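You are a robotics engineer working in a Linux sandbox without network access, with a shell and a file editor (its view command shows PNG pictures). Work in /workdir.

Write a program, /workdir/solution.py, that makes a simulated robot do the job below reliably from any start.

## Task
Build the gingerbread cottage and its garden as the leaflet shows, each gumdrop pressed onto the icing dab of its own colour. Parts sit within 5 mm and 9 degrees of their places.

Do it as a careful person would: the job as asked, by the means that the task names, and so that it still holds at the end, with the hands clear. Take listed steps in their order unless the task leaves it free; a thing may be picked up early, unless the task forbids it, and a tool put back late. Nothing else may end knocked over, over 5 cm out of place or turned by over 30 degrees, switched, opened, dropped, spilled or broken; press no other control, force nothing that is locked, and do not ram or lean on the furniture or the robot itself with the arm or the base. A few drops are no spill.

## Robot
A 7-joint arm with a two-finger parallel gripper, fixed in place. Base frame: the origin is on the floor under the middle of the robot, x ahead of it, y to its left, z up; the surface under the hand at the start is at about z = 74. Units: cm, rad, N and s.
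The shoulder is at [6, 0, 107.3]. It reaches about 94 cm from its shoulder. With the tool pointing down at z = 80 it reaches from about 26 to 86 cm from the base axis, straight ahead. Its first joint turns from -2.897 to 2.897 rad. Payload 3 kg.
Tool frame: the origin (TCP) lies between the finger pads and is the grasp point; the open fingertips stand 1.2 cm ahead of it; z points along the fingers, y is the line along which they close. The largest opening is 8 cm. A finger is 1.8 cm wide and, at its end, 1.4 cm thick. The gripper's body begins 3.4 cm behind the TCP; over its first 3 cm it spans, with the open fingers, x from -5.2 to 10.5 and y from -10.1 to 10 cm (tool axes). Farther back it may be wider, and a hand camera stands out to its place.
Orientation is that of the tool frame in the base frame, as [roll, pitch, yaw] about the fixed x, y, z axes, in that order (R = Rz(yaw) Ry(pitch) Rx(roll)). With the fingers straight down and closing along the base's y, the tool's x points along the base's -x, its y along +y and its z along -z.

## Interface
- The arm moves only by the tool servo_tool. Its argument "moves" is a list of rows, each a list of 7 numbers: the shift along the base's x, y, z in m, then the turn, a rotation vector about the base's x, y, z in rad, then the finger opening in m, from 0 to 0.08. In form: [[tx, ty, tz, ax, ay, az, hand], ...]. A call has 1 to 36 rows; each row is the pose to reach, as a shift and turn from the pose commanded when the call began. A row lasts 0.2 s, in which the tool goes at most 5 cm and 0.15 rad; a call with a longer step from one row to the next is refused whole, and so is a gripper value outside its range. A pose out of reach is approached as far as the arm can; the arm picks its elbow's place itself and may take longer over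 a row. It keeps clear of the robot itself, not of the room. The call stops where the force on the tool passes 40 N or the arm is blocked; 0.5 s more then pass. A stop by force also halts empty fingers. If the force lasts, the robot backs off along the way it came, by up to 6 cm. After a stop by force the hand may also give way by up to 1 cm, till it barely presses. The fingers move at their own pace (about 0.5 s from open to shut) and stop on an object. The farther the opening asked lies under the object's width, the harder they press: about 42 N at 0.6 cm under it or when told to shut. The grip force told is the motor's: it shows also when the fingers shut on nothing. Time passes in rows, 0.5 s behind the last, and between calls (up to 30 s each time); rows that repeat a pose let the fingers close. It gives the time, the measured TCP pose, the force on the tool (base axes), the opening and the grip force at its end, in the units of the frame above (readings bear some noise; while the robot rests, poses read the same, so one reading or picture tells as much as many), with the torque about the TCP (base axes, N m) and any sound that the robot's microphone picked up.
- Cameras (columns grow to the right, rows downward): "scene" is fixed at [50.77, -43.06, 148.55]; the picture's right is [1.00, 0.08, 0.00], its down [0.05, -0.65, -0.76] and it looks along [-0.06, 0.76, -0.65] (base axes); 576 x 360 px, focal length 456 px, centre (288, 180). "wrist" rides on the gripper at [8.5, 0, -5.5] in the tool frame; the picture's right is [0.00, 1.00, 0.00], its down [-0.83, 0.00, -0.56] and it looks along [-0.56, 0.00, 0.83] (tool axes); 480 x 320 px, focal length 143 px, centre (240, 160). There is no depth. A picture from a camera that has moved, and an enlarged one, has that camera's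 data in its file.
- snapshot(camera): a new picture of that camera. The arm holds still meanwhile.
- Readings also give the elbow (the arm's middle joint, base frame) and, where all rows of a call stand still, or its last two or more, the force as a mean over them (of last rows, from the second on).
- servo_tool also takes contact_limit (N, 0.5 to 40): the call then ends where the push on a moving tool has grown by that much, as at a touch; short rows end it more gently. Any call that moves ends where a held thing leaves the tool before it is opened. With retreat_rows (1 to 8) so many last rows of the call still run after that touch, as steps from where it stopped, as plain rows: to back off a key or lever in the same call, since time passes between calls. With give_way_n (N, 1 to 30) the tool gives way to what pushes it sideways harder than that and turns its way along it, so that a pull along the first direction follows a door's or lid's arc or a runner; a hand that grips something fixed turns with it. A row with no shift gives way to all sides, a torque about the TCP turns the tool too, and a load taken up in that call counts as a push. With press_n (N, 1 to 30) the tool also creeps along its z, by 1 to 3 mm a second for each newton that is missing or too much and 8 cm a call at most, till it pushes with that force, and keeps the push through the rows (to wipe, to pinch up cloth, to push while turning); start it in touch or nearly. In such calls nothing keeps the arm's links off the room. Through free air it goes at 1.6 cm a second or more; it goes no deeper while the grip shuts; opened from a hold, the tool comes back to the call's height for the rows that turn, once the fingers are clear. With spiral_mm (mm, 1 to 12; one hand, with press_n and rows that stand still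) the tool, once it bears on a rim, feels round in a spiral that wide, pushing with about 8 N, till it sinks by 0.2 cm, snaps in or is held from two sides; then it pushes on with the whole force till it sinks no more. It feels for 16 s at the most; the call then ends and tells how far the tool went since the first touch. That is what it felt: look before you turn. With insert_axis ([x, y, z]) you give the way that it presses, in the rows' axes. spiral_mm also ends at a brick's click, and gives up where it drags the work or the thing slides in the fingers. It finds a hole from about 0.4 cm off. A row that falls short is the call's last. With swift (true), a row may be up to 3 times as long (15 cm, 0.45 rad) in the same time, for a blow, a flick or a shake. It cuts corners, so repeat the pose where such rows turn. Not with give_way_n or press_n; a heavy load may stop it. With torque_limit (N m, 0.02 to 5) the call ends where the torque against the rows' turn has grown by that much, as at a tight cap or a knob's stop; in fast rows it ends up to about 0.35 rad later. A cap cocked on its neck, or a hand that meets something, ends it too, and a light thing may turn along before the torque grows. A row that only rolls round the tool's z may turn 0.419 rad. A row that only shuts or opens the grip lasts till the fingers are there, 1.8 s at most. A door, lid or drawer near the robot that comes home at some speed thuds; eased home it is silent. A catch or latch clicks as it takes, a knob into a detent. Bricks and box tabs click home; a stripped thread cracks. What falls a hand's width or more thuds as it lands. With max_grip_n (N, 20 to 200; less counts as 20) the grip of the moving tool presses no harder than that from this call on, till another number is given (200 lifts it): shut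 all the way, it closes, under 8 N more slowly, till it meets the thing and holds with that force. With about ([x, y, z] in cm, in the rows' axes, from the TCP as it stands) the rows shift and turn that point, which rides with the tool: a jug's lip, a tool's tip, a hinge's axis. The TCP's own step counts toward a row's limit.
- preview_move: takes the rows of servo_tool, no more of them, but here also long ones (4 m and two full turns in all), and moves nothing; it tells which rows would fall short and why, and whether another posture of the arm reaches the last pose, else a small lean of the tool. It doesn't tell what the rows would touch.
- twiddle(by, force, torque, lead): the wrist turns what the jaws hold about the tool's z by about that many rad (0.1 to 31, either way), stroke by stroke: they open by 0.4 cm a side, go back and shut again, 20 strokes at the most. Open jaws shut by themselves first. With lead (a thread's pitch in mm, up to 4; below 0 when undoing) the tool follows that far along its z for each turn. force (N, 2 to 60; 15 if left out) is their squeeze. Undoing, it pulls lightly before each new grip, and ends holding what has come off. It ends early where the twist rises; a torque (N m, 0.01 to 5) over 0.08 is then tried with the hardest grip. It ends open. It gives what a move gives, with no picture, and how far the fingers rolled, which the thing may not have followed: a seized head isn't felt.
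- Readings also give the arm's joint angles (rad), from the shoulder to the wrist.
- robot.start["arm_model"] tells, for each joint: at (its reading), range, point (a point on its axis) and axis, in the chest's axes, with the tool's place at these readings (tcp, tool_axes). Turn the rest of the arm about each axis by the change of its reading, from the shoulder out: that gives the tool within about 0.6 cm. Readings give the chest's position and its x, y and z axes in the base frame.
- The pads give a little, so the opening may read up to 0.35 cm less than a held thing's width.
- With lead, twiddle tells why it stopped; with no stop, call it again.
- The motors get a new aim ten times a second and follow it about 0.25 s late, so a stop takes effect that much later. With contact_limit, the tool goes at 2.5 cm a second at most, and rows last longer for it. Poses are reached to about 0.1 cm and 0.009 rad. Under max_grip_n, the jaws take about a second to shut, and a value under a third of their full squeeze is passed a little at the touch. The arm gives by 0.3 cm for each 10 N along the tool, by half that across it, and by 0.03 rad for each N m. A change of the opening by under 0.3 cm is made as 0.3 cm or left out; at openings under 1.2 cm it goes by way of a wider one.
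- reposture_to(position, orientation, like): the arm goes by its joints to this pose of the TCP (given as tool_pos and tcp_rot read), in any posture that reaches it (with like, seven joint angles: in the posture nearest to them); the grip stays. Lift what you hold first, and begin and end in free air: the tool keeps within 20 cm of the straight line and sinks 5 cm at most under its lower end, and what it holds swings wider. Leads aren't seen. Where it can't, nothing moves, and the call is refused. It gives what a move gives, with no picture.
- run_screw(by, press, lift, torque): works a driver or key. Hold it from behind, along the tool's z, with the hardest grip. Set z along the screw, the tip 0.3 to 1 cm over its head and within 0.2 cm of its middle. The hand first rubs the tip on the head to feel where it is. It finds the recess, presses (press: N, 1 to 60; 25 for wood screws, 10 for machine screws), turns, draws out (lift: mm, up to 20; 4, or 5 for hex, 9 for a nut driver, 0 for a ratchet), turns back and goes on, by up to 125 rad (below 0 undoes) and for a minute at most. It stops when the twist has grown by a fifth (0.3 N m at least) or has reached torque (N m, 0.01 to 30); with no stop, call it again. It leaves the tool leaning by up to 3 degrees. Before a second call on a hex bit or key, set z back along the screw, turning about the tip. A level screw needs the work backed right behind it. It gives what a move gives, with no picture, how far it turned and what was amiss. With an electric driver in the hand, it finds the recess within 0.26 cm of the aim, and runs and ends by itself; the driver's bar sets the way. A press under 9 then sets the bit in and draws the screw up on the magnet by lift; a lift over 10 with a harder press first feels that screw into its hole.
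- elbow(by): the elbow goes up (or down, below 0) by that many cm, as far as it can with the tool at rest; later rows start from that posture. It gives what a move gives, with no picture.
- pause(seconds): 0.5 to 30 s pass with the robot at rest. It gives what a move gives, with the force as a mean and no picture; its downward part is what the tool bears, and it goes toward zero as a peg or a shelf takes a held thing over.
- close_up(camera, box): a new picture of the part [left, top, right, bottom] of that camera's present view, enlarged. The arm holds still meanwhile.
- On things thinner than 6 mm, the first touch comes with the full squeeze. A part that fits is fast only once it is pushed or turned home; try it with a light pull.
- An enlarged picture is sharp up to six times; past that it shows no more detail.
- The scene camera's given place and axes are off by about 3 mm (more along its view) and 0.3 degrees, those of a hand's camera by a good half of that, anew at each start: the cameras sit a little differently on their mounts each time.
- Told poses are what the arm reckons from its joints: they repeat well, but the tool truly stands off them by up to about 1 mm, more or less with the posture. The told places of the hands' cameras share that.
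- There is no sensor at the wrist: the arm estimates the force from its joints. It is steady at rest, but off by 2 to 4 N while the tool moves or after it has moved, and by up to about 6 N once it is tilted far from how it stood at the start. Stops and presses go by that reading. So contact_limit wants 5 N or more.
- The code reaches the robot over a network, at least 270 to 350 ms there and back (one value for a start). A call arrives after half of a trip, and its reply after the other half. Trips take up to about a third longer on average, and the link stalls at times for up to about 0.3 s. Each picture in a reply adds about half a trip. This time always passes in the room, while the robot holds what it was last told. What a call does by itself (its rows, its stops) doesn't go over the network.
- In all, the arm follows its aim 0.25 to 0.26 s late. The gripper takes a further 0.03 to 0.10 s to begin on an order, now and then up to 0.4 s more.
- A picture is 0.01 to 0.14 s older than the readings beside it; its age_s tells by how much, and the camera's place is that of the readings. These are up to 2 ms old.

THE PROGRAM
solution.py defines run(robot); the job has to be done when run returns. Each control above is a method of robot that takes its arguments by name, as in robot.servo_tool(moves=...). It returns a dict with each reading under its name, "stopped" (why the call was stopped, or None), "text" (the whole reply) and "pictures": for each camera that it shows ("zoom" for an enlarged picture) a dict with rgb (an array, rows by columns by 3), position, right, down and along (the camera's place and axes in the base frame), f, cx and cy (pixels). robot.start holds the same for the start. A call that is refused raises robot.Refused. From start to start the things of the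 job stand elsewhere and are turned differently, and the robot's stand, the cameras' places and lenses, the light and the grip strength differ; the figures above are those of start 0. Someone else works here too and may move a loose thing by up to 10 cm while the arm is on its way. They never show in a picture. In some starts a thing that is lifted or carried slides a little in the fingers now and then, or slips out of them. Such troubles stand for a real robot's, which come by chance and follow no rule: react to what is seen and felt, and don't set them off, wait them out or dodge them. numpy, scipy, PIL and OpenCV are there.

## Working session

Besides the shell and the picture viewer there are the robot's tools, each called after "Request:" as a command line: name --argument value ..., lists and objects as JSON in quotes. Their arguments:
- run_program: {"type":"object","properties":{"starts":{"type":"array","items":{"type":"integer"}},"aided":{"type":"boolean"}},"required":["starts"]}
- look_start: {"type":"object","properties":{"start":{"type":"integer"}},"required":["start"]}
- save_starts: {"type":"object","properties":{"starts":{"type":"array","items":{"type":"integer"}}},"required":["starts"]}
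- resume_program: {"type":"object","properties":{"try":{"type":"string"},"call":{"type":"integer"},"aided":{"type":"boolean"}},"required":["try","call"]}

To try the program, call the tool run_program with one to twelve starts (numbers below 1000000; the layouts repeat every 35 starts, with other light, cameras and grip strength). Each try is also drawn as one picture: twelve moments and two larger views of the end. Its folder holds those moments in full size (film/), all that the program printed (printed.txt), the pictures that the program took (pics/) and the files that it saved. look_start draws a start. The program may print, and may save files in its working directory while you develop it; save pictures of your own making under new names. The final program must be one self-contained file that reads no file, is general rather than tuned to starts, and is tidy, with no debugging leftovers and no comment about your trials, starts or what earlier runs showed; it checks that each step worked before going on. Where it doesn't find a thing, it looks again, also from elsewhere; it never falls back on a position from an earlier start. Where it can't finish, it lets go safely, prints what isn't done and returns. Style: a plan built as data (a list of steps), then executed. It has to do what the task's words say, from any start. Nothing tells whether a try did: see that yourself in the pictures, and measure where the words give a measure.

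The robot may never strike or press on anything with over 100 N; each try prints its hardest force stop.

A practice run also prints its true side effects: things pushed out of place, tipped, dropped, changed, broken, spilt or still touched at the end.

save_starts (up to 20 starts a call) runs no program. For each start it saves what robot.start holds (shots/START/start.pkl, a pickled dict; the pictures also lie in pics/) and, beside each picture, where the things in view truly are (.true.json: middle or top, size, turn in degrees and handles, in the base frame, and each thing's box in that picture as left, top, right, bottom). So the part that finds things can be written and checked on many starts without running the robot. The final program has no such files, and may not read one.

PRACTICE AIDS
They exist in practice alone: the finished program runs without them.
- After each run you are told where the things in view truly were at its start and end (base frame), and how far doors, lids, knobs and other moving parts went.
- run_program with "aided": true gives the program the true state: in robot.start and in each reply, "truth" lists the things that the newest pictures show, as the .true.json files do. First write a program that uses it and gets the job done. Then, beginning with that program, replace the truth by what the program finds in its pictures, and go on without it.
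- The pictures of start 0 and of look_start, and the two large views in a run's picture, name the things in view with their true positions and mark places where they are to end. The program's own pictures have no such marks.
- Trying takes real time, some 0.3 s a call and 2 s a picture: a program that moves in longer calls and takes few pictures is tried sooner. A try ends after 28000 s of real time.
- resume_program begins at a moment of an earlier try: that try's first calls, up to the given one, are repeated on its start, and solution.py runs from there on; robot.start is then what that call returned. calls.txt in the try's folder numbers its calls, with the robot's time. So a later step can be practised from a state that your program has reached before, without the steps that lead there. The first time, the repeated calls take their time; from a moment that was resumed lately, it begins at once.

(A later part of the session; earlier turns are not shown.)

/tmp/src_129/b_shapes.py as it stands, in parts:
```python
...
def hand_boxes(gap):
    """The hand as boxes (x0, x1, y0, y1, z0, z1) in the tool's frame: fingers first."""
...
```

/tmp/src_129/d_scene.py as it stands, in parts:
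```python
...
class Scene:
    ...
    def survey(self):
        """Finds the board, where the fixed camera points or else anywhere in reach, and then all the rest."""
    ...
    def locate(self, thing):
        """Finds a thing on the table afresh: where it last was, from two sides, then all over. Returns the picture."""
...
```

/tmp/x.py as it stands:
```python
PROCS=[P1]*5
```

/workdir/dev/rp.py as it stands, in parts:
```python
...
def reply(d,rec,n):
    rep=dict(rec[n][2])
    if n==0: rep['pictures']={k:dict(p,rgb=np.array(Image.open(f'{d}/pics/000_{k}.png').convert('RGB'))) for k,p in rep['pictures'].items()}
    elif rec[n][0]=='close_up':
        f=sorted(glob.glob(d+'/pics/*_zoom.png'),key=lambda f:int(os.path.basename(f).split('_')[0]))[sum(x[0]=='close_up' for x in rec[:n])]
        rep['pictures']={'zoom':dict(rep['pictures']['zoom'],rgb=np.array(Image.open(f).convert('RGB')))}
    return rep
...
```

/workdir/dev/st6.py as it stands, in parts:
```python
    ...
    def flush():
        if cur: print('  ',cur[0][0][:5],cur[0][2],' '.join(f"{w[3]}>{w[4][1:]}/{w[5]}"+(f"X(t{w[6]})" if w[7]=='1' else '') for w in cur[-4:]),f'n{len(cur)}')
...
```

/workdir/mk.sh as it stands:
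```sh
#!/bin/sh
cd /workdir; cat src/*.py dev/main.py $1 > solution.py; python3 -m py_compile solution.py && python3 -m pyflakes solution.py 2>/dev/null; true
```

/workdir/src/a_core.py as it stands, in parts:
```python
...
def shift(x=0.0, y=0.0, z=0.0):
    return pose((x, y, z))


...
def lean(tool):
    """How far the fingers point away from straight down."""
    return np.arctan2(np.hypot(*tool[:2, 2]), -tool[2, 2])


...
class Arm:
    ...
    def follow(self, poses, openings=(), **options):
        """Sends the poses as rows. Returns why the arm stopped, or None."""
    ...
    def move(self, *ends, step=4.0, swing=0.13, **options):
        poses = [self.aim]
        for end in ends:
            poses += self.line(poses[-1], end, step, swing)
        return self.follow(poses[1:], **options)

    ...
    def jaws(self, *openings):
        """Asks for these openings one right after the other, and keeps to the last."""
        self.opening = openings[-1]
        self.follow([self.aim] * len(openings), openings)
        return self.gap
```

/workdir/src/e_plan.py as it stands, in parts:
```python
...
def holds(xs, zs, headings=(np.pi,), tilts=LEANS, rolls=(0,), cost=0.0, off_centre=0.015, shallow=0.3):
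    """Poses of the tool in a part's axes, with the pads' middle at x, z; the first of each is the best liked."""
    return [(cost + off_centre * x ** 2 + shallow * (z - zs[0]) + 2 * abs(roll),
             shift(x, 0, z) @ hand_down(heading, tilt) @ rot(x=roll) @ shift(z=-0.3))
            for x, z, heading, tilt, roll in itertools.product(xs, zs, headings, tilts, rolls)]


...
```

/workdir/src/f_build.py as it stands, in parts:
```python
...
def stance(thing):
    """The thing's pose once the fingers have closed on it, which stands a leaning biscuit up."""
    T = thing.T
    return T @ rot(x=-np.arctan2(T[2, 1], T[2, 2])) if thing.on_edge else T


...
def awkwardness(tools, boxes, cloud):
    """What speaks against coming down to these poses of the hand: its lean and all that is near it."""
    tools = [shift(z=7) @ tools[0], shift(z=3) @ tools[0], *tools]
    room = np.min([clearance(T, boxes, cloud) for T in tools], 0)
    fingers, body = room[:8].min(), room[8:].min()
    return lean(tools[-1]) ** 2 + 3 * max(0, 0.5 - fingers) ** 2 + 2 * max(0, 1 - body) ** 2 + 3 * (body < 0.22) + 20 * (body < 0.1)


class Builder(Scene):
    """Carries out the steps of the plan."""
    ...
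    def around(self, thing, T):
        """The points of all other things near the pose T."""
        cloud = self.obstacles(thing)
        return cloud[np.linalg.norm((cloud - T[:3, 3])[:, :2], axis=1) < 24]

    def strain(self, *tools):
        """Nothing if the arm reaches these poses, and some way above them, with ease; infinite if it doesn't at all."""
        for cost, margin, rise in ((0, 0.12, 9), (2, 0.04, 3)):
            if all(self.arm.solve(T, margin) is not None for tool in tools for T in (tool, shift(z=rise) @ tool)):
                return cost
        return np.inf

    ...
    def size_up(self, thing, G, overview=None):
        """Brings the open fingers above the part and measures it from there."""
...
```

```bash
cd /workdir && cat > dev/x_all.py <<'EOF'

def _run(robot):
    b=Builder(robot); arm=b.arm; b.survey(); rng=np.random.default_rng(5); out=open('stat.txt','w'); seen=[]
    Z={'wall':[6.35],'window gable':[8.7],'doorway gable':[8.7],'pointed tree':[8.2],'forked tree':[7.2],'door':[4.7,5.0],'fence':[3.0,3.3,3.6]}
    for thing in [t for t in b.things if t.on_edge]:
        try:
            if thing.carrier not in seen: b.locate(thing.carrier); seen.append(thing.carrier)
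            cloud=b.around(thing,thing.T); boxes=hand_boxes(1.5)
            opts=sorted(((c+awkwardness([stance(thing)@G],boxes,cloud)+rng.uniform(0,.1),k,G) for k,(c,G) in enumerate(holds([0],Z[thing.name],(np.pi,0),shallow=.2))),key=lambda o:o[0])
            G=next(G for c,k,G in opts if c<3 and not b.strain(stance(thing)@G))
            b.size_up(thing,G)
        except Exception as e: out.write(f'skip {thing.name} {e!r}\n'); continue
        tool=stance(thing)@G; arm.heard=''; line=thing.name[:6].ljust(7)+f'{lean(G):.2f}'
        mouth=shift(*(thing.T@G-tool)[:3,3])@tool
        arm.move(shift(z=3)@mouth,shift(z=2)@mouth,step=1.5)
        if arm.move(mouth,tool,step=.6,contact_limit=8): arm.move(shift(z=4)@tool); continue
        for n,proc in enumerate(PROCS):
            if n:
                T=shift(z=abs(rng.normal(0,.08)))@tool@shift(*rng.normal(0,[.08,.02,0]))
                arm.opening=proc[0][0]; arm.follow([arm.aim,arm.aim,T,T])
            elif proc[0][0]!=arm.opening: arm.jaws(proc[0][0])
            for s in proc[1:]:
                g=arm.gap; t0=arm.reply['clock']; arm.jaws(*s)
                if 'crash' in arm.heard: break
            line+=f" {g}>{arm.grip_force}/{arm.reply['clock']-t0:.1f}"
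            if 'crash' in arm.heard: line+=f' X{n} gap {arm.gap}'; break
        out.write(line+'\n'); out.flush()
        arm.jaws(1.5); arm.move(shift(z=4)@arm.aim,step=1.2)
P1=[(1.5,),(.8,),(.42,.49)]; P0=[(1.5,),(1.0,),(.42,.49)]
EOF
echo 'PROCS=[P1]*5' > /tmp/x.py; ./mk.sh "dev/x_all.py /tmp/x.py"
```

```text
(no output)
```

Request:
run_program --starts '[182,185,190,163,165,176,146,191]' --aided true

```text
start 182: the program ran to its end; ended at 302 s after 178 calls; force stops 0; side effects: gb wall0 broken; gb gable1 broken; gb tree0 broken; gb tree1 broken; gb door broken; picture: runs/146_start182/film.png
truly, at the start (base frame, cm): iced cake board middle [42.8, 43.3, 75.1], turned -51.0 degrees; gingerbread side wall middle [24.8, 60.1, 78.2], turned 39.0 degrees; doorway gable middle [20.1, 66.0, 79.7], turned 39.0 degrees; gingerbread roof panel middle [-1.6, 68.9, 75.0], turned -123.0 degrees; gingerbread fence middle [67.7, 30.5, 76.9], turned 41.0 degrees; gingerbread side wall middle [27.2, 57.1, 78.2], turned 39.0 degrees; window gable middle [22.4, 63.0, 79.7], turned 39.0 degrees; gingerbread roof panel middle [13.4, 79.7, 75.0], turned -24.0 degrees; gingerbread fence middle [70.1, 27.8, 76.9], turned 41.0 degrees; forked tree half middle [77.2, 19.6, 78.8], turned 41.0 degrees; pointed tree half middle [74.8, 22.4, 79.1], turned 41.0 degrees; red gingerbread door middle [72.5, 25.1, 77.3], turned 41.0 degrees; wafer roll middle [77.1, 8.7, 74.7], turned 158.0 degrees; red gumdrop middle [69.1, 3.1, 75.0], turned -178.0 degrees; yellow gumdrop middle [37.1, 25.6, 75.0], turned -160.0 degrees; green gumdrop middle [56.9, 13.6, 75.5], turned -89.0 degrees
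truly, at the end (base frame, cm): iced cake board middle [42.8, 43.3, 75.1], turned -51.0 degrees; gingerbread side wall middle [357.4, -1665.1, -5996.6], turned 39.0 degrees; doorway gable middle [20.1, 66.0, 79.7], turned 38.0 degrees; gingerbread roof panel middle [-1.6, 68.9, 75.0], turned -123.0 degrees; gingerbread fence middle [67.8, 30.5, 76.9], turned 41.0 degrees; gingerbread side wall middle [27.2, 57.1, 78.2], turned 38.0 degrees; window gable middle [3.9, -2018.8, -5995.1], turned 39.0 degrees; gingerbread roof panel middle [13.4, 79.7, 75.0], turned -24.0 degrees; gingerbread fence middle [70.1, 27.7, 76.9], turned 41.0 degrees; forked tree half middle [-208.2, -2231.0, -5996.0], turned 41.0 degrees; pointed tree half middle [74.8, 22.3, 79.1], turned 41.0 degrees; red gingerbread door middle [72.5, 25.1, 77.3], turned 41.0 degrees; wafer roll middle [77.2, 8.6, 74.7], turned 157.0 degrees; red gumdrop middle [69.1, 3.1, 75.0], turned -178.0 degrees; yellow gumdrop middle [37.1, 25.6, 75.0], turned -160.0 degrees; green gumdrop middle [56.9, 13.6, 75.5], turned -89.0 degrees

start 185: the program ran to its end; ended at 343 s after 197 calls; force stops 0; side effects: gb gable0 broken; gb fence0 broken; gb tree0 broken; gb tree1 broken; gb door broken; picture: runs/146_start185/film.png
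truly, at the start (base frame, cm): iced cake board middle [52.9, -3.9, 75.1], turned 15.0 degrees; gingerbread side wall middle [65.4, 21.4, 78.2], turned 11.0 degrees; doorway gable middle [63.9, 28.8, 79.7], turned 11.0 degrees; gingerbread roof panel middle [47.5, 44.9, 75.0], turned 154.0 degrees; gingerbread fence middle [62.9, -31.6, 76.9], turned 5.0 degrees; gingerbread side wall middle [66.1, 17.7, 78.2], turned 11.0 degrees; window gable middle [64.6, 25.1, 79.7], turned 11.0 degrees; gingerbread roof panel middle [44.7, 24.3, 75.0], turned -116.0 degrees; gingerbread fence middle [63.2, -35.2, 76.9], turned 5.0 degrees; forked tree half middle [64.0, -45.9, 78.8], turned 5.0 degrees; pointed tree half middle [63.8, -42.3, 79.1], turned 5.0 degrees; red gingerbread door middle [63.5, -38.7, 77.3], turned 5.0 degrees; wafer roll middle [39.2, -29.3, 74.7], turned -167.0 degrees; red gumdrop middle [51.2, -26.9, 75.5], turned -154.0 degrees; yellow gumdrop middle [77.1, -31.1, 75.0], turned -33.0 degrees; green gumdrop middle [72.3, -24.5, 75.0], turned 178.0 degrees
truly, at the end (base frame, cm): iced cake board middle [52.9, -3.9, 75.1], turned 15.0 degrees; gingerbread side wall middle [65.4, 21.4, 78.2], turned 11.0 degrees; doorway gable middle [-1030.0, -1435.0, -5995.1], turned 11.0 degrees; gingerbread roof panel middle [47.5, 44.9, 75.0], turned 154.0 degrees; gingerbread fence middle [62.9, -31.6, 76.9], turned 4.0 degrees; gingerbread side wall middle [66.1, 17.7, 78.2], turned 11.0 degrees; window gable middle [64.6, 25.1, 79.7], turned 12.0 degrees; gingerbread roof panel middle [44.7, 24.3, 75.0], turned -116.0 degrees; gingerbread fence middle [63.2, -35.1, 76.9], turned 5.0 degrees; forked tree half middle [-1730.0, -1435.0, -5996.0], turned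 5.0 degrees; pointed tree half middle [-1830.0, -1435.0, -5995.7], turned 6.0 degrees; red gingerbread door middle [63.5, -38.7, 77.3], turned 5.0 degrees; red gumdrop middle [51.2, -26.9, 75.5], turned -154.0 degrees; yellow gumdrop middle [77.1, -31.1, 75.0], turned -33.0 degrees; green gumdrop middle [72.3, -24.5, 75.0], turned 178.0 degrees; narrow slotted block middle [63.5, -38.7, 75.0], turned -85.0 degrees

start 190: the program ran to its end; ended at 310 s after 164 calls; force stops 0; side effects: gb tree0 broken; gb tree1 broken; gb door broken; bit~2/5 is still touched; picture: runs/146_start190/film.png
truly, at the start (base frame, cm): iced cake board middle [36.5, 42.6, 75.1], turned 116.0 degrees; gingerbread side wall middle [24.0, 67.2, 78.2], turned 45.0 degrees; doorway gable middle [18.6, 72.6, 79.7], turned 45.0 degrees; gingerbread roof panel middle [12.0, 58.5, 75.0], turned 41.0 degrees; gingerbread fence middle [59.3, 35.5, 76.9], turned 45.0 degrees; gingerbread side wall middle [26.7, 64.6, 78.2], turned 45.0 degrees; window gable middle [21.3, 69.9, 79.7], turned 45.0 degrees; gingerbread roof panel middle [3.3, 77.4, 75.0], turned -100.0 degrees; gingerbread fence middle [61.8, 33.0, 76.9], turned 45.0 degrees; forked tree half middle [69.4, 25.3, 78.8], turned 45.0 degrees; pointed tree half middle [66.9, 27.9, 79.1], turned 45.0 degrees; red gingerbread door middle [64.3, 30.4, 77.3], turned 45.0 degrees; wafer roll middle [74.2, 14.5, 74.7], turned -41.0 degrees; red gumdrop middle [64.2, 13.8, 75.0], turned 164.0 degrees; yellow gumdrop middle [57.7, 13.2, 75.3], turned -112.0 degrees; green gumdrop middle [67.8, 38.5, 75.0], turned -53.0 degrees
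truly, at the end (base frame, cm): iced cake board middle [36.5, 42.6, 75.1], turned 116.0 degrees; gingerbread side wall middle [23.9, 67.4, 78.2], turned 45.0 degrees; doorway gable middle [18.5, 72.7, 79.7], turned 45.0 degrees; gingerbread roof panel middle [12.0, 58.5, 75.0], turned 41.0 degrees; gingerbread fence middle [59.3, 35.5, 76.9], turned 45.0 degrees; gingerbread side wall middle [26.6, 64.7, 78.2], turned 45.0 degrees; window gable middle [21.2, 70.0, 79.7], turned 45.0 degrees; gingerbread roof panel middle [3.3, 77.4, 75.0], turned -100.0 degrees; gingerbread fence middle [61.8, 33.0, 76.9], turned 45.0 degrees; forked tree half middle [-212.1, -2227.4, -5996.0], turned 45.0 degrees; pointed tree half middle [-282.8, -2298.1, -5995.7], turned 46.0 degrees; red gingerbread door middle [-353.6, -2368.8, -5997.5], turned 45.0 degrees; wafer roll middle [74.2, 14.5, 74.7], turned -41.0 degrees; red gumdrop middle [64.2, 13.8, 75.0], turned 164.0 degrees; green gumdrop middle [67.8, 38.5, 75.0], turned -53.0 degrees; narrow slotted block middle [64.3, 30.4, 75.0], turned -45.0 degrees

start 163: the program ran to its end; ended at 353 s after 186 calls; force stops 0; side effects: gb wall0 broken; gb wall1 broken; gb fence1 broken; gb tree0 broken; gb tree1 broken; gb door broken; picture: runs/146_start163/film.png
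truly, at the start (base frame, cm): iced cake board middle [48.7, 44.6, 75.1], turned -48.0 degrees; gingerbread side wall middle [35.7, 67.6, 78.2], turned 23.0 degrees; doorway gable middle [32.8, 74.6, 79.7], turned 23.0 degrees; gingerbread roof panel middle [22.4, 55.3, 75.0], turned 21.0 degrees; gingerbread fence middle [74.7, 39.5, 76.9], turned 26.0 degrees; gingerbread side wall middle [37.2, 64.1, 78.2], turned 23.0 degrees; window gable middle [34.2, 71.1, 79.7], turned 23.0 degrees; gingerbread roof panel middle [16.1, 82.7, 75.0], turned -71.0 degrees; gingerbread fence middle [76.3, 36.2, 76.9], turned 26.0 degrees; forked tree half middle [81.1, 26.5, 78.8], turned 26.0 degrees; pointed tree half middle [79.5, 29.8, 79.1], turned 26.0 degrees; red gingerbread door middle [77.9, 33.0, 77.3], turned 26.0 degrees; wafer roll middle [41.4, 25.8, 74.7], turned -130.0 degrees; red gumdrop middle [55.2, 24.1, 75.0], turned 162.0 degrees; yellow gumdrop middle [28.2, 40.3, 75.0], turned -168.0 degrees; green gumdrop middle [57.8, 15.7, 75.0], turned 34.0 degrees
truly, at the end (base frame, cm): iced cake board middle [48.7, 44.6, 75.1], turned -48.0 degrees; gingerbread side wall middle [361.0, -1661.6, -5996.6], turned 23.0 degrees; doorway gable middle [32.8, 74.6, 79.7], turned 23.0 degrees; gingerbread roof panel middle [22.4, 55.3, 75.0], turned 21.0 degrees; gingerbread fence middle [74.7, 39.4, 76.9], turned 26.0 degrees; gingerbread side wall middle [78.1, -1944.5, -5996.6], turned 23.0 degrees; window gable middle [34.2, 71.2, 79.7], turned 23.0 degrees; gingerbread roof panel middle [16.1, 82.7, 75.0], turned -71.0 degrees; gingerbread fence middle [76.3, 36.2, 76.9], turned 26.0 degrees; forked tree half middle [-204.6, -2227.4, -5996.0], turned 25.0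 degrees; pointed tree half middle [79.5, 29.7, 79.1], turned 26.0 degrees; red gingerbread door middle [77.9, 33.0, 77.3], turned 26.0 degrees; wafer roll middle [41.4, 25.8, 74.7], turned -130.0 degrees; red gumdrop middle [55.2, 24.1, 75.0], turned 162.0 degrees; yellow gumdrop middle [28.2, 40.3, 75.0], turned -168.0 degrees; purple gumdrop middle [69.2, 28.5, 75.5], turned -56.0 degrees

start 165: the program ran to its end; ended at 322 s after 186 calls; force stops 0; side effects: gb wall0 broken; gb gable0 broken; gb wall1 broken; gb tree0 broken; gb tree1 broken; gb door broken; picture: runs/146_start165/film.png
truly, at the start (base frame, cm): iced cake board middle [46.6, 54.2, 75.1], turned -39.0 degrees; gingerbread side wall middle [28.7, 70.6, 78.2], turned 47.0 degrees; doorway gable middle [23.2, 75.9, 79.7], turned 47.0 degrees; gingerbread roof panel middle [15.0, 58.2, 75.0], turned 57.0 degrees; gingerbread fence middle [63.2, 41.2, 76.9], turned 58.0 degrees; gingerbread side wall middle [31.5, 68.0, 78.2], turned 47.0 degrees; window gable middle [26.0, 73.3, 79.7], turned 47.0 degrees; gingerbread roof panel middle [7.0, 73.7, 75.0], turned -53.0 degrees; gingerbread fence middle [66.3, 39.3, 76.9], turned 58.0 degrees; forked tree half middle [75.5, 33.6, 78.8], turned 58.0 degrees; pointed tree half middle [72.4, 35.5, 79.1], turned 58.0 degrees; red gingerbread door middle [69.4, 37.4, 77.3], turned 58.0 degrees; wafer roll middle [63.5, 9.3, 74.7], turned -89.0 degrees; red gumdrop middle [37.4, 34.5, 75.0], turned -15.0 degrees; yellow gumdrop middle [29.6, 37.8, 75.0], turned -78.0 degrees; green gumdrop middle [55.6, 35.0, 75.5], turned 47.0 degrees
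truly, at the end (base frame, cm): iced cake board middle [46.6, 54.2, 75.1], turned -39.0 degrees; gingerbread side wall middle [357.1, -1658.2, -5996.6], turned 47.0 degrees; doorway gable middle [286.4, -1728.9, -5995.1], turned 46.0 degrees; gingerbread roof panel middle [15.0, 58.2, 75.0], turned 57.0 degrees; gingerbread fence middle [63.3, 41.2, 76.9], turned 58.0 degrees; gingerbread side wall middle [74.3, -1941.0, -5996.6], turned 47.0 degrees; window gable middle [25.9, 73.2, 79.7], turned 44.0 degrees; gingerbread roof panel middle [7.0, 73.7, 75.0], turned -53.0 degrees; gingerbread fence middle [66.4, 39.2, 76.9], turned 58.0 degrees; forked tree half middle [75.6, 33.4, 78.8], turned 58.0 degrees; pointed tree half middle [72.5, 35.4, 79.1], turned 57.0 degrees; red gingerbread door middle [69.5, 37.3, 77.3], turned 58.0 degrees; wafer roll middle [63.5, 9.3, 74.7], turned -89.0 degrees; red gumdrop middle [37.4, 34.5, 75.0], turned -15.0 degrees; yellow gumdrop middle [29.6, 37.8, 75.0], turned -78.0 degrees; green gumdrop middle [55.6, 35.0, 75.5], turned 47.0 degrees

start 176: the program ran to its end; ended at 323 s after 187 calls; force stops 0; side effects: gb wall0 broken; gb fence1 broken; gb tree0 broken; gb tree1 broken; gb door broken; picture: runs/146_start176/film.png
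truly, at the start (base frame, cm): iced cake board middle [43.9, 35.8, 75.1], turned -44.0 degrees; gingerbread side wall middle [25.5, 57.0, 78.2], turned 28.0 degrees; doorway gable middle [21.9, 63.7, 79.7], turned 28.0 degrees; gingerbread roof panel middle [14.3, 45.2, 75.0], turned 66.0 degrees; gingerbread fence middle [63.3, 28.0, 76.9], turned 40.0 degrees; gingerbread side wall middle [27.3, 53.7, 78.2], turned 28.0 degrees; window gable middle [23.7, 60.3, 79.7], turned 28.0 degrees; gingerbread roof panel middle [6.8, 67.4, 75.0], turned 138.0 degrees; gingerbread fence middle [65.6, 25.3, 76.9], turned 40.0 degrees; forked tree half middle [72.6, 17.0, 78.8], turned 40.0 degrees; pointed tree half middle [70.3, 19.8, 79.1], turned 40.0 degrees; red gingerbread door middle [67.9, 22.5, 77.3], turned 40.0 degrees; wafer roll middle [87.9, 15.0, 74.7], turned 24.0 degrees; red gumdrop middle [38.1, 14.2, 75.0], turned 81.0 degrees; yellow gumdrop middle [50.2, 8.4, 75.5], turned 123.0 degrees; green gumdrop middle [67.8, 9.4, 75.0], turned 149.0 degrees
truly, at the end (base frame, cm): iced cake board middle [43.9, 35.8, 75.1], turned -44.0 degrees; gingerbread side wall middle [357.4, -1672.2, -5996.6], turned 29.0 degrees; doorway gable middle [21.9, 63.7, 79.7], turned 28.0 degrees; gingerbread roof panel middle [14.3, 45.2, 75.0], turned 66.0 degrees; gingerbread fence middle [63.3, 28.0, 76.9], turned 40.0 degrees; gingerbread side wall middle [27.3, 53.7, 78.2], turned 29.0 degrees; window gable middle [23.7, 60.3, 79.7], turned 28.0 degrees; gingerbread roof panel middle [6.8, 67.4, 75.0], turned 138.0 degrees; gingerbread fence middle [65.6, 25.3, 76.9], turned 41.0 degrees; forked tree half middle [-208.2, -2238.0, -5996.0], turned 40.0 degrees;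 pointed tree half middle [-278.9, -2308.8, -5995.7], turned 40.0 degrees; red gingerbread door middle [67.9, 22.5, 77.3], turned 40.0 degrees; wafer roll middle [87.9, 15.0, 74.7], turned 24.0 degrees; red gumdrop middle [38.1, 14.2, 75.0], turned 81.0 degrees; yellow gumdrop middle [50.2, 8.4, 75.5], turned 123.0 degrees; green gumdrop middle [67.8, 9.4, 75.0], turned 149.0 degrees

start 146: the program ran to its end; ended at 377 s after 199 calls; force stops 0; side effects: gb wall1 broken; gb gable1 broken; gb fence1 broken; gb tree0 broken; gb tree1 broken; gb door broken; picture: runs/146_start146/film.png
truly, at the start (base frame, cm): iced cake board middle [70.0, 0.0, 75.1], turned -90.0 degrees; gingerbread side wall middle [74.9, 25.5, 78.2], turned -2.0 degrees; doorway gable middle [75.1, 33.1, 79.7], turned -2.0 degrees; gingerbread roof panel middle [57.9, 25.5, 75.0], turned -130.0 degrees; gingerbread fence middle [77.9, -20.6, 76.9], turned -3.0 degrees; gingerbread side wall middle [74.8, 21.7, 78.2], turned -2.0 degrees; window gable middle [75.0, 29.3, 79.7], turned -2.0 degrees; gingerbread roof panel middle [61.5, 51.3, 75.0], turned 39.0 degrees; gingerbread fence middle [77.7, -24.2, 76.9], turned -3.0 degrees; forked tree half middle [77.2, -35.0, 78.8], turned -3.0 degrees; pointed tree half middle [77.4, -31.4, 79.1], turned -3.0 degrees; red gingerbread door middle [77.6, -27.8, 77.3], turned -3.0 degrees; wafer roll middle [58.7, -18.9, 74.7], turned 99.0 degrees; red gumdrop middle [62.9, -30.2, 75.5], turned -71.0 degrees; yellow gumdrop middle [61.5, -39.4, 75.5], turned -123.0 degrees; green gumdrop middle [69.7, -24.8, 75.5], turned -116.0 degrees
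truly, at the end (base frame, cm): iced cake board middle [70.0, 0.0, 75.1], turned -90.0 degrees; gingerbread side wall middle [74.9, 25.6, 78.2], turned -2.0 degrees; doorway gable middle [75.2, 33.1, 79.7], turned -2.0 degrees; gingerbread roof panel middle [57.9, 25.5, 75.0], turned -130.0 degrees; gingerbread fence middle [77.9, -20.5, 76.9], turned -3.0 degrees; gingerbread side wall middle [-1315.0, -1430.0, -5996.6], turned -2.0 degrees; window gable middle [-1415.0, -1430.0, -5995.1], turned -2.0 degrees; gingerbread roof panel middle [61.5, 51.3, 75.0], turned 39.0 degrees; gingerbread fence middle [77.7, -24.1, 76.9], turned -3.0 degrees; forked tree half middle [-1715.0, -1430.0, -5996.0], turned -2.0 degrees; pointed tree half middle [77.3, -31.3, 79.1], turned -2.0 degrees; red gingerbread door middle [77.6, -27.7, 77.3], turned -3.0 degrees; wafer roll middle [58.7, -18.9, 74.7], turned 99.0 degrees; red gumdrop middle [62.9, -30.2, 75.5], turned -71.0 degrees; yellow gumdrop middle [61.5, -39.4, 75.5], turned -123.0 degrees; green gumdrop middle [69.7, -24.8, 75.5], turned -116.0 degrees

start 191: the program ran to its end; ended at 311 s after 181 calls; force stops 0; side effects: gb wall0 broken; gb fence0 broken; gb wall1 broken; gb fence1 broken; gb tree0 broken; gb tree1 broken; picture: runs/146_start191/film.png
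truly, at the start (base frame, cm): iced cake board middle [34.5, 39.3, 75.1], turned -131.0 degrees; gingerbread side wall middle [18.6, 64.7, 78.2], turned 34.0 degrees; doorway gable middle [14.3, 71.0, 79.7], turned 34.0 degrees; gingerbread roof panel middle [7.5, 51.3, 75.0], turned -13.0 degrees; gingerbread fence middle [59.9, 30.8, 76.9], turned 59.0 degrees; gingerbread side wall middle [20.8, 61.6, 78.2], turned 34.0 degrees; window gable middle [16.5, 67.9, 79.7], turned 34.0 degrees; gingerbread roof panel middle [-4.2, 67.1, 75.0], turned -131.0 degrees; gingerbread fence middle [63.0, 28.9, 76.9], turned 59.0 degrees; forked tree half middle [72.3, 23.3, 78.8], turned 59.0 degrees; pointed tree half middle [69.2, 25.2, 79.1], turned 59.0 degrees; red gingerbread door middle [66.1, 27.0, 77.3], turned 59.0 degrees; wafer roll middle [58.6, 19.4, 75.2], turned -127.0 degrees; red gumdrop middle [52.8, 33.4, 75.0], turned -118.0 degrees; yellow gumdrop middle [56.5, 15.0, 75.5], turned 128.0 degrees; green gumdrop middle [41.2, 15.2, 75.0], turned -112.0 degrees
truly, at the end (base frame, cm): iced cake board middle [34.5, 39.3, 75.1], turned -131.0 degrees; gingerbread side wall middle [350.0, -1665.2, -5996.6], turned 35.0 degrees; doorway gable middle [14.3, 71.1, 79.7], turned 34.0 degrees; gingerbread roof panel middle [7.5, 51.3, 75.0], turned -13.0 degrees; gingerbread fence middle [60.0, 30.7, 76.9], turned 59.0 degrees; gingerbread side wall middle [67.2, -1948.1, -5996.6], turned 34.0 degrees; window gable middle [16.5, 67.9, 79.7], turned 35.0 degrees; gingerbread roof panel middle [-4.2, 67.1, 75.0], turned -131.0 degrees; gingerbread fence middle [63.2, 28.8, 76.9], turned 59.0 degrees; forked tree half middle [-215.7, -2230.9, -5996.0], turned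 58.0 degrees; pointed tree half middle [69.3, 25.1, 79.1], turned 57.0 degrees; red gingerbread door middle [66.2, 27.0, 77.3], turned 59.0 degrees; wafer roll middle [58.6, 19.4, 75.2], turned -127.0 degrees; red gumdrop middle [52.8, 33.4, 75.0], turned -118.0 degrees; yellow gumdrop middle [56.5, 15.0, 75.5], turned 128.0 degrees; purple gumdrop middle [72.3, 8.2, 75.0], turned -155.0 degrees
```

```bash
cd /workdir; for d in runs/146_*; do echo $d $(grep -vc skip $d/stat.txt) parts; head -1 $d/stat.txt; grep "X\|skip" $d/stat.txt; done
```

```text
runs/146_start146 9 parts
wall   0.60 0.82>4.9/1.5 0.82>5.2/1.7 0.82>4.4/1.9 0.78>0.0/2.3 X3 gap 0.41
wall   0.60 0.82>4.9/1.5 0.82>5.2/1.7 0.82>4.4/1.9 0.78>0.0/2.3 X3 gap 0.41
window 0.00 0.82>4.9/1.8 0.82>4.7/1.9 0.82>5.3/1.8 0.82>4.8/1.5 0.82>0.0/1.9 X4 gap 0.41
forked 0.15 0.82>5.5/1.5 0.78>25.1/1.8 X1 gap 0.61
pointe 0.00 0.82>4.7/1.5 0.78>5.7/1.5 0.78>5.3/2.5 X2 gap 0.58
door   0.75 0.82>5.1/1.8 0.78>6.2/1.7 0.78>3.6/2.4 X2 gap 0.58
fence  0.75 0.82>4.9/1.5 0.82>5.3/1.7 0.78>5.5/2.4 X2 gap 0.58
runs/146_start163 9 parts
wall   0.60 0.81>4.7/1.9 0.78>0.1/2.6 X1 gap 0.41
wall   0.60 0.81>4.7/1.9 0.78>0.1/2.6 X1 gap 0.41
wall   0.60 0.81>4.4/1.8 0.81>4.4/1.8 0.81>4.9/1.3 0.78>0.1/2.2 X3 gap 0.41
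forked 0.15 0.81>4.6/1.8 0.78>24.0/2.1 X1 gap 0.67
pointe 0.00 0.81>4.4/1.8 0.78>2.5/2.4 0.78>2.8/2.4 X2 gap 0.59
door   0.75 0.81>4.6/1.9 0.78>3.0/1.9 0.78>2.8/2.6 X2 gap 0.59
fence  0.75 0.81>4.8/1.8 0.78>2.4/2.3 X1 gap 0.59
runs/146_start165 9 parts
wall   0.60 0.8>6.4/1.5 0.8>5.1/1.8 0.8>5.2/1.4 0.78>0.1/2.5 X3 gap 0.41
wall   0.60 0.8>6.4/1.5 0.8>5.1/1.8 0.8>5.2/1.4 0.78>0.1/2.5 X3 gap 0.41
wall   0.60 0.8>5.9/1.5 0.8>5.2/1.8 0.78>0.1/2.3 X2 gap 0.41
doorwa 0.00 0.8>24.2/1.6 X0 gap 0.66
forked 0.00 0.8>5.0/1.8 0.78>5.5/1.4 0.78>3.5/2.5 X2 gap 0.6
pointe 0.15 0.8>5.0/1.7 0.78>5.5/1.5 0.78>5.7/1.4 0.78>2.6/2.5 X3 gap 0.6
door   0.75 0.8>4.7/1.8 0.78>3.4/2.4 X1 gap 0.59
runs/146_start176 9 parts
wall   0.60 0.81>4.4/1.5 0.81>3.5/1.4 0.81>5.3/1.9 0.81>4.6/1.9 0.81>5.2/1.8
wall   0.60 0.81>4.7/1.8 0.81>4.9/1.8 0.78>0.1/2.3 X2 gap 0.41
forked 0.00 0.81>4.0/1.8 0.78>18.8/2.4 X1 gap 0.9
pointe 0.00 0.81>4.8/1.8 0.78>24.0/2.4 X1 gap 0.61
door   0.75 0.81>4.2/1.6 0.78>3.6/2.5 X1 gap 0.58
fence  0.75 0.81>4.9/1.8 0.81>4.5/1.8 0.78>3.0/2.4 X2 gap 0.61
runs/146_start182 9 parts
wall   0.60 0.81>8.6/1.8 0.81>9.2/1.4 0.81>8.8/1.8 0.81>8.4/2.0 0.81>5.8/1.4
wall   0.60 0.81>0.1/1.8 X0 gap 0.41
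window 0.15 0.81>0.1/1.4 X0 gap 0.38
forked 0.15 0.81>9.0/1.8 0.81>21.0/2.1 X1 gap 0.68
pointe 0.00 0.81>11.0/1.4 0.78>5.2/2.4 X1 gap 0.59
door   0.75 0.81>8.0/1.8 0.76>41.0/2.0 X1 gap 0.51
runs/146_start185 9 parts
wall   0.60 0.8>5.1/1.8 0.8>5.9/1.6 0.8>5.4/1.8 0.8>5.8/1.9 0.8>5.8/1.8
doorwa 0.00 0.8>6.1/1.8 0.8>5.3/1.8 0.8>6.0/1.4 0.8>23.6/2.0 X3 gap 0.76
forked 0.15 0.8>5.2/1.8 0.8>17.7/2.5 X1 gap 0.65
pointe 0.00 0.8>5.8/1.8 0.8>18.1/1.8 X1 gap 0.68
door   0.75 0.8>5.1/1.8 0.76>27.0/1.6 X1 gap 0.53
fence  0.00 0.8>5.4/1.8 0.8>5.9/1.4 0.8>5.4/1.8 0.8>5.9/2.1 X3 gap 0.61
runs/146_start190 7 parts
wall   0.60 0.8>5.4/1.9 0.8>4.7/1.8 0.8>4.6/2.0 0.8>5.1/1.8 0.8>4.7/1.6
forked 0.15 0.8>4.6/1.6 0.8>19.8/2.5 X1 gap 0.77
pointe 0.00 0.8>4.7/1.8 0.8>24.5/1.7 X1 gap 0.73
door   0.75 0.8>4.8/1.8 0.77>22.8/2.3 X1 gap 0.94
skip fence StopIteration()
runs/146_start191 9 parts
wall   0.60 0.8>0.0/2.2 X0 gap 0.42
wall   0.60 0.8>0.0/2.2 X0 gap 0.42
wall   0.60 0.8>6.0/1.8 0.8>6.2/1.8 0.8>6.4/1.4 0.8>5.5/1.4 0.8>0.0/2.2 X4 gap 0.42
forked 0.15 0.8>5.6/1.8 0.8>7.5/1.4 0.8>6.9/1.4 0.8>26.9/2.5 X3 gap 0.68
pointe 0.00 0.8>5.9/1.6 0.8>6.7/1.6 0.8>30.2/1.8 X2 gap 0.57
door   0.75 0.8>5.6/1.8 0.76>4.0/2.5 X1 gap 0.61
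fence  0.75 0.8>5.9/2.0 0.8>6.4/2.1 X1 gap 0.61
fence  0.00 0.8>6.1/1.8 0.8>5.6/1.8 0.8>5.8/2.1 X2 gap 0.61
```

```bash
cd /workdir; ls; ls dev; wc -l src/*; cat mk.sh; cat src/a_core.py
```

```text
__pycache__
dev
mk.sh
pics
runs
shots
solution.py
src
start0
stats.py
an.py
an2.py
an3.py
an4.py
an5.py
an6.py
b1.py
b2.py
b3.py
b4.py
base.py
c1.py
c2.py
cal1.py
cal2.py
cal3.py
calls.py
ch.py
ch2.py
col1.py
d1.py
d2.py
d3.py
ds.py
e1.py
e2.py
e3.py
e_tmp.py
ed.py
f1.py
f2.py
first2.py
g1.py
g2.py
g3.py
g4.py
g5.py
g6.py
g7.py
g8.py
h1.py
h2.py
h3.py
hook.py
j1.py
j2.py
j3.py
j4.py
k1.py
l1.py
l2.py
lib.py
ls.sh
main.py
mkres.py
mont.py
o1.py
o2.py
o3.py
o4.py
p1.py
p2.py
p3.py
p4.py
p5.py
p6.py
p7.py
p8.py
q1.py
r1.py
r2.py
r3.py
res.sh
rp.py
s1.py
s2.py
s3.py
s4.py
s5.py
sl.py
slips.py
st.py
st2.py
st3.py
st4.py
st5.py
st6.py
sum.py
t1.py
t2.py
t3.py
t4.py
t5.py
t6.py
tools.py
tr.py
v1.py
var.txt
w1.py
w2.py
w3.py
x_air.py
x_all.py
x_bend.py
x_bend2.py
x_drift.py
x_fence.py
x_frag.py
x_grip.py
x_jit.py
x_miss.py
x_miss2.py
x_press.py
x_probe.py
x_push.py
x_rack.py
x_replay.py
x_replay2.py
x_scan.py
x_seq.py
x_stat.py
x_stat2.py
x_touch.py
x_weak.py
x_whip.py
z1.py
z2.py
z3.py
  226 src/a_core.py
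  177 src/b_shapes.py
  270 src/c_view.py
  280 src/d_scene.py
  106 src/e_plan.py
  468 src/f_build.py
 1527 total
#!/bin/sh
cd /workdir; cat src/*.py dev/main.py $1 > solution.py; python3 -m py_compile solution.py && python3 -m pyflakes solution.py 2>/dev/null; true
import contextlib
import itertools
from collections import namedtuple

import cv2
import numpy as np
from scipy import ndimage
from scipy.spatial import cKDTree
from scipy.spatial.transform import Rotation

TABLE = 74.0
UP = np.array([0.0, 0.0, 1.0])


class Trouble(Exception):
    """Something didn't go as it should."""


# ------------------------------------------------------------------ poses (4 x 4, cm)

def pose(at=(0, 0, 0), turn=(0, 0, 0)):
    T = np.eye(4)
    T[:3, :3] = cv2.Rodrigues(np.array(turn, float))[0]
    T[:3, 3] = at
    return T


def shift(x=0.0, y=0.0, z=0.0):
    return pose((x, y, z))


def rot(x=0.0, y=0.0, z=0.0):
    return pose(turn=(x, y, z))


def inv(T):
    U = np.eye(4)
    U[:3, :3] = T[:3, :3].T
    U[:3, 3] = -T[:3, :3].T @ T[:3, 3]
    return U


def apply(T, points):
    return np.asarray(points, float) @ T[:3, :3].T + T[:3, 3]


def rotvec(T):
    return Rotation.from_matrix(T[:3, :3]).as_rotvec()


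def yaw_of(T):
    return np.arctan2(T[1, 0], T[0, 0])


def wrap(angle):
    return (angle + np.pi) % (2 * np.pi) - np.pi


def unit(v):
    return v / np.maximum(np.linalg.norm(v, axis=-1, keepdims=True), 1e-9)


def lean(tool):
    """How far the fingers point away from straight down."""
    return np.arctan2(np.hypot(*tool[:2, 2]), -tool[2, 2])


def hand_down(heading, tilt=0.0):
    """Fingers down, the camera looking along heading; tilt swings the fingers that way."""
    return rot(z=heading) @ rot(y=np.pi - tilt)


# ------------------------------------------------------------------ the arm

class Arm:
    """Kinematics and motion. Keeps the commanded pose, from which the rows count."""

    def __init__(self, robot):
        self.robot = robot
        start, model = robot.start, robot.start["arm_model"]
        chest = shift(*start["chest position"])
        chest[:3, :3] = np.array(start["chest axes"]).T
        self.points = apply(chest, model["point"])
        self.axes = unit(np.array(model["axis"]) @ chest[:3, :3].T)
        self.zero = np.array(model["at"])
        self.limits = np.array(model["range"])
        self.shoulder = self.points[0]
        self.read(start)
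        self.home = self.tool.copy()
        self.aim = self.tool.copy()
        self.opening = 8.0
        self.heard = ""
        self.trust = 0.0

    def read(self, reply):
        self.reply = reply
        self.tool = shift(*reply["tool_pos"])
        self.tool[:3, :3] = Rotation.from_euler("xyz", reply["tcp_rot"]).as_matrix()
        self.joints = np.array(reply["joint angles"])
        self.force = np.array(reply["contact_force"])
        self.gap, self.grip_force = reply["finger_gap"], reply["finger_force"]

    def rebase(self, seen):
        """Brings the commanded pose in line with the finer pose that comes with a picture."""
        position = self.trust * self.aim[:3, 3] + (1 - self.trust) * seen[:3, 3]
        self.aim = seen.copy()
        self.aim[:3, 3] = position
        self.trust = 0.4

    def azimuth(self, point):
        return np.arctan2(point[1] - self.shoulder[1], point[0] - self.shoulder[0])

    def radius(self, point):
        return np.hypot(*(point[:2] - self.shoulder[:2]))

    def polar(self, azimuth, radius, z):
        return np.array([*(self.shoulder[:2] + radius * np.array([np.cos(azimuth), np.sin(azimuth)])), z])

    def forward(self, q):
        """The tool's pose, the joints' points and their axes at the angles q."""
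        T, points, axes = np.eye(4), [], []
        for point, axis, angle in zip(self.points, self.axes, q - self.zero):
            points.append(apply(T, point))
            axes.append(T[:3, :3] @ axis)
            step = pose(turn=axis * angle)
            step[:3, 3] = point - step[:3, :3] @ point
            T = T @ step
        return T @ self.home, np.array(points), np.array(axes)

    def solve(self, T, margin=0.12):
        """Elbow-up joint angles for the pose T, or None if it needs a joint within margin of its stop or a stretched arm."""
        azimuth = self.azimuth(T[:3, 3])
        middle = self.limits[6].mean()
        roll = middle + wrap(azimuth - np.arctan2(-T[0, 1], T[1, 1]) - middle)
        q = np.array([azimuth, 0.5, 0.0, 1.6, 0.0, 1.0, roll])
        low, high = self.limits[:, 0] + margin, self.limits[:, 1] - margin
        low[3] = 0.53 + margin
        for _ in range(40):
            now, points, axes = self.forward(q)
            error = np.r_[T[:3, 3] - now[:3, 3], 30 * rotvec(T @ inv(now))]
            if np.abs(error).max() < 0.05:
                q[6] = middle + wrap(q[6] - middle)
                return q if low[6] < q[6] < high[6] else None
            J = np.c_[np.cross(axes, now[:3, 3] - points), 30 * axes].T
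            step = J.T @ np.linalg.solve(J @ J.T + 2 * np.eye(6), error)
            q += step * min(1, 0.5 / np.abs(step).max())
            q[:6] = np.clip(q[:6], low[:6], high[:6])
        return None

    def line(self, start, end, step=4.0, swing=0.13):
        """Poses along the straight way from start to end."""
        way, turn = end[:3, 3] - start[:3, 3], rotvec(end @ inv(start))
        count = int(max(1, np.ceil(np.linalg.norm(way) / step), np.ceil(np.linalg.norm(turn) / swing)))
        poses = []
        for share in np.arange(1, count + 1) / count:
            T = pose(turn=turn * share) @ start
            T[:3, 3] = start[:3, 3] + way * share
            poses.append(T)
        return poses

    def arc(self, start, end, joints, inward):
        """Poses round the shoulder from start to end, rolling the way that leads to the joint angles."""
        (a, lean_a, heading_a), (b, lean_b, heading_b) = (self.stance(T) for T in (start, end))
        b[0] = a[0] + wrap(b[0] - a[0])
        likely = b[0] - a[0] - (0 if joints is None else joints[6] - self.joints[6])
        spin = likely + wrap(heading_b - heading_a - likely)
        length = np.linalg.norm((b - a) * [max(a[1], b[1]), 1, 1]) + 3 * inward
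        turning = abs(spin) + np.linalg.norm(lean_b - lean_a) + abs(b[0] - a[0] - spin) * max(lean(start), lean(end))
        count = int(np.ceil(max(length / 3.6, turning / 0.125)))
        poses = []
        for share in [*(np.arange(count) + 0.5) / max(count, 1), 1]:
            azimuth, radius, z = a + (b - a) * share
            tip = rot(z=azimuth)[:3, :3] @ (lean_a + (lean_b - lean_a) * share)
            at = self.polar(azimuth, radius - inward * np.sin(np.pi * share), z)
            poses.append(pose(at, tip) @ hand_down(heading_a + spin * share))
        return poses

    def stance(self, T):
        """A pose as its azimuth, radius and height, the turn that tips it (in axes that turn with the azimuth), its heading."""
        tip = unit(np.cross(-UP, T[:3, 2])) * lean(T)
        azimuth = self.azimuth(T[:3, 3])
        return (np.array([azimuth, self.radius(T[:3, 3]), T[2, 3]]), rot(z=-azimuth)[:3, :3] @ tip,
                yaw_of(pose(turn=-tip) @ T) + np.pi)

    def follow(self, poses, openings=(), **options):
        """Sends the poses as rows. Returns why the arm stopped, or None."""
        poses, openings = list(poses), itertools.chain(openings, itertools.repeat(self.opening))
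        while poses:
            rows = []
            while poses and len(rows) < 36:
                turn = rotvec(poses[0] @ inv(self.aim))
                if rows and np.linalg.norm(turn) > 2.9:
                    break
                last = poses.pop(0)
                rows.append([*(last[:3, 3] - self.aim[:3, 3]) / 100, *turn, next(openings) / 100])
            self.read(self.robot.servo_tool(moves=[[float(v) for v in row] for row in rows], **options))
            self.heard += "".join(line for line in self.reply["text"].splitlines() if "heard" in line)
            astray = np.linalg.norm(self.tool[:3, 3] - last[:3, 3]) > 1.0 + 0.08 * np.linalg.norm(self.force)
            if self.reply["stopped"] or astray:
                self.aim, self.trust = self.tool.copy(), 0.0
                return self.reply["stopped"] or "fell short"
            if np.abs(last - self.aim).max() > 2:
                self.trust = 0.0
            self.aim = last
        return None

    def move(self, *ends, step=4.0, swing=0.13, **options):
        poses = [self.aim]
        for end in ends:
            poses += self.line(poses[-1], end, step, swing)
        return self.follow(poses[1:], **options)

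    def twisted(self):
        """Whether the elbow has wandered off sideways or the wrist has flipped over."""
        return abs(self.joints[2]) > 0.6 or abs(self.joints[4]) > 1.3

    def reposture(self, T, joints):
        angles = Rotation.from_matrix(T[:3, :3]).as_euler("xyz")
        self.read(self.robot.reposture_to(position=T[:3, 3].tolist(), orientation=angles.tolist(), like=joints.tolist()))
        self.aim, self.trust = self.tool.copy(), 0.0

    def jaws(self, *openings):
        """Asks for these openings one right after the other, and keeps to the last."""
        self.opening = openings[-1]
        self.follow([self.aim] * len(openings), openings)
        return self.gap
```

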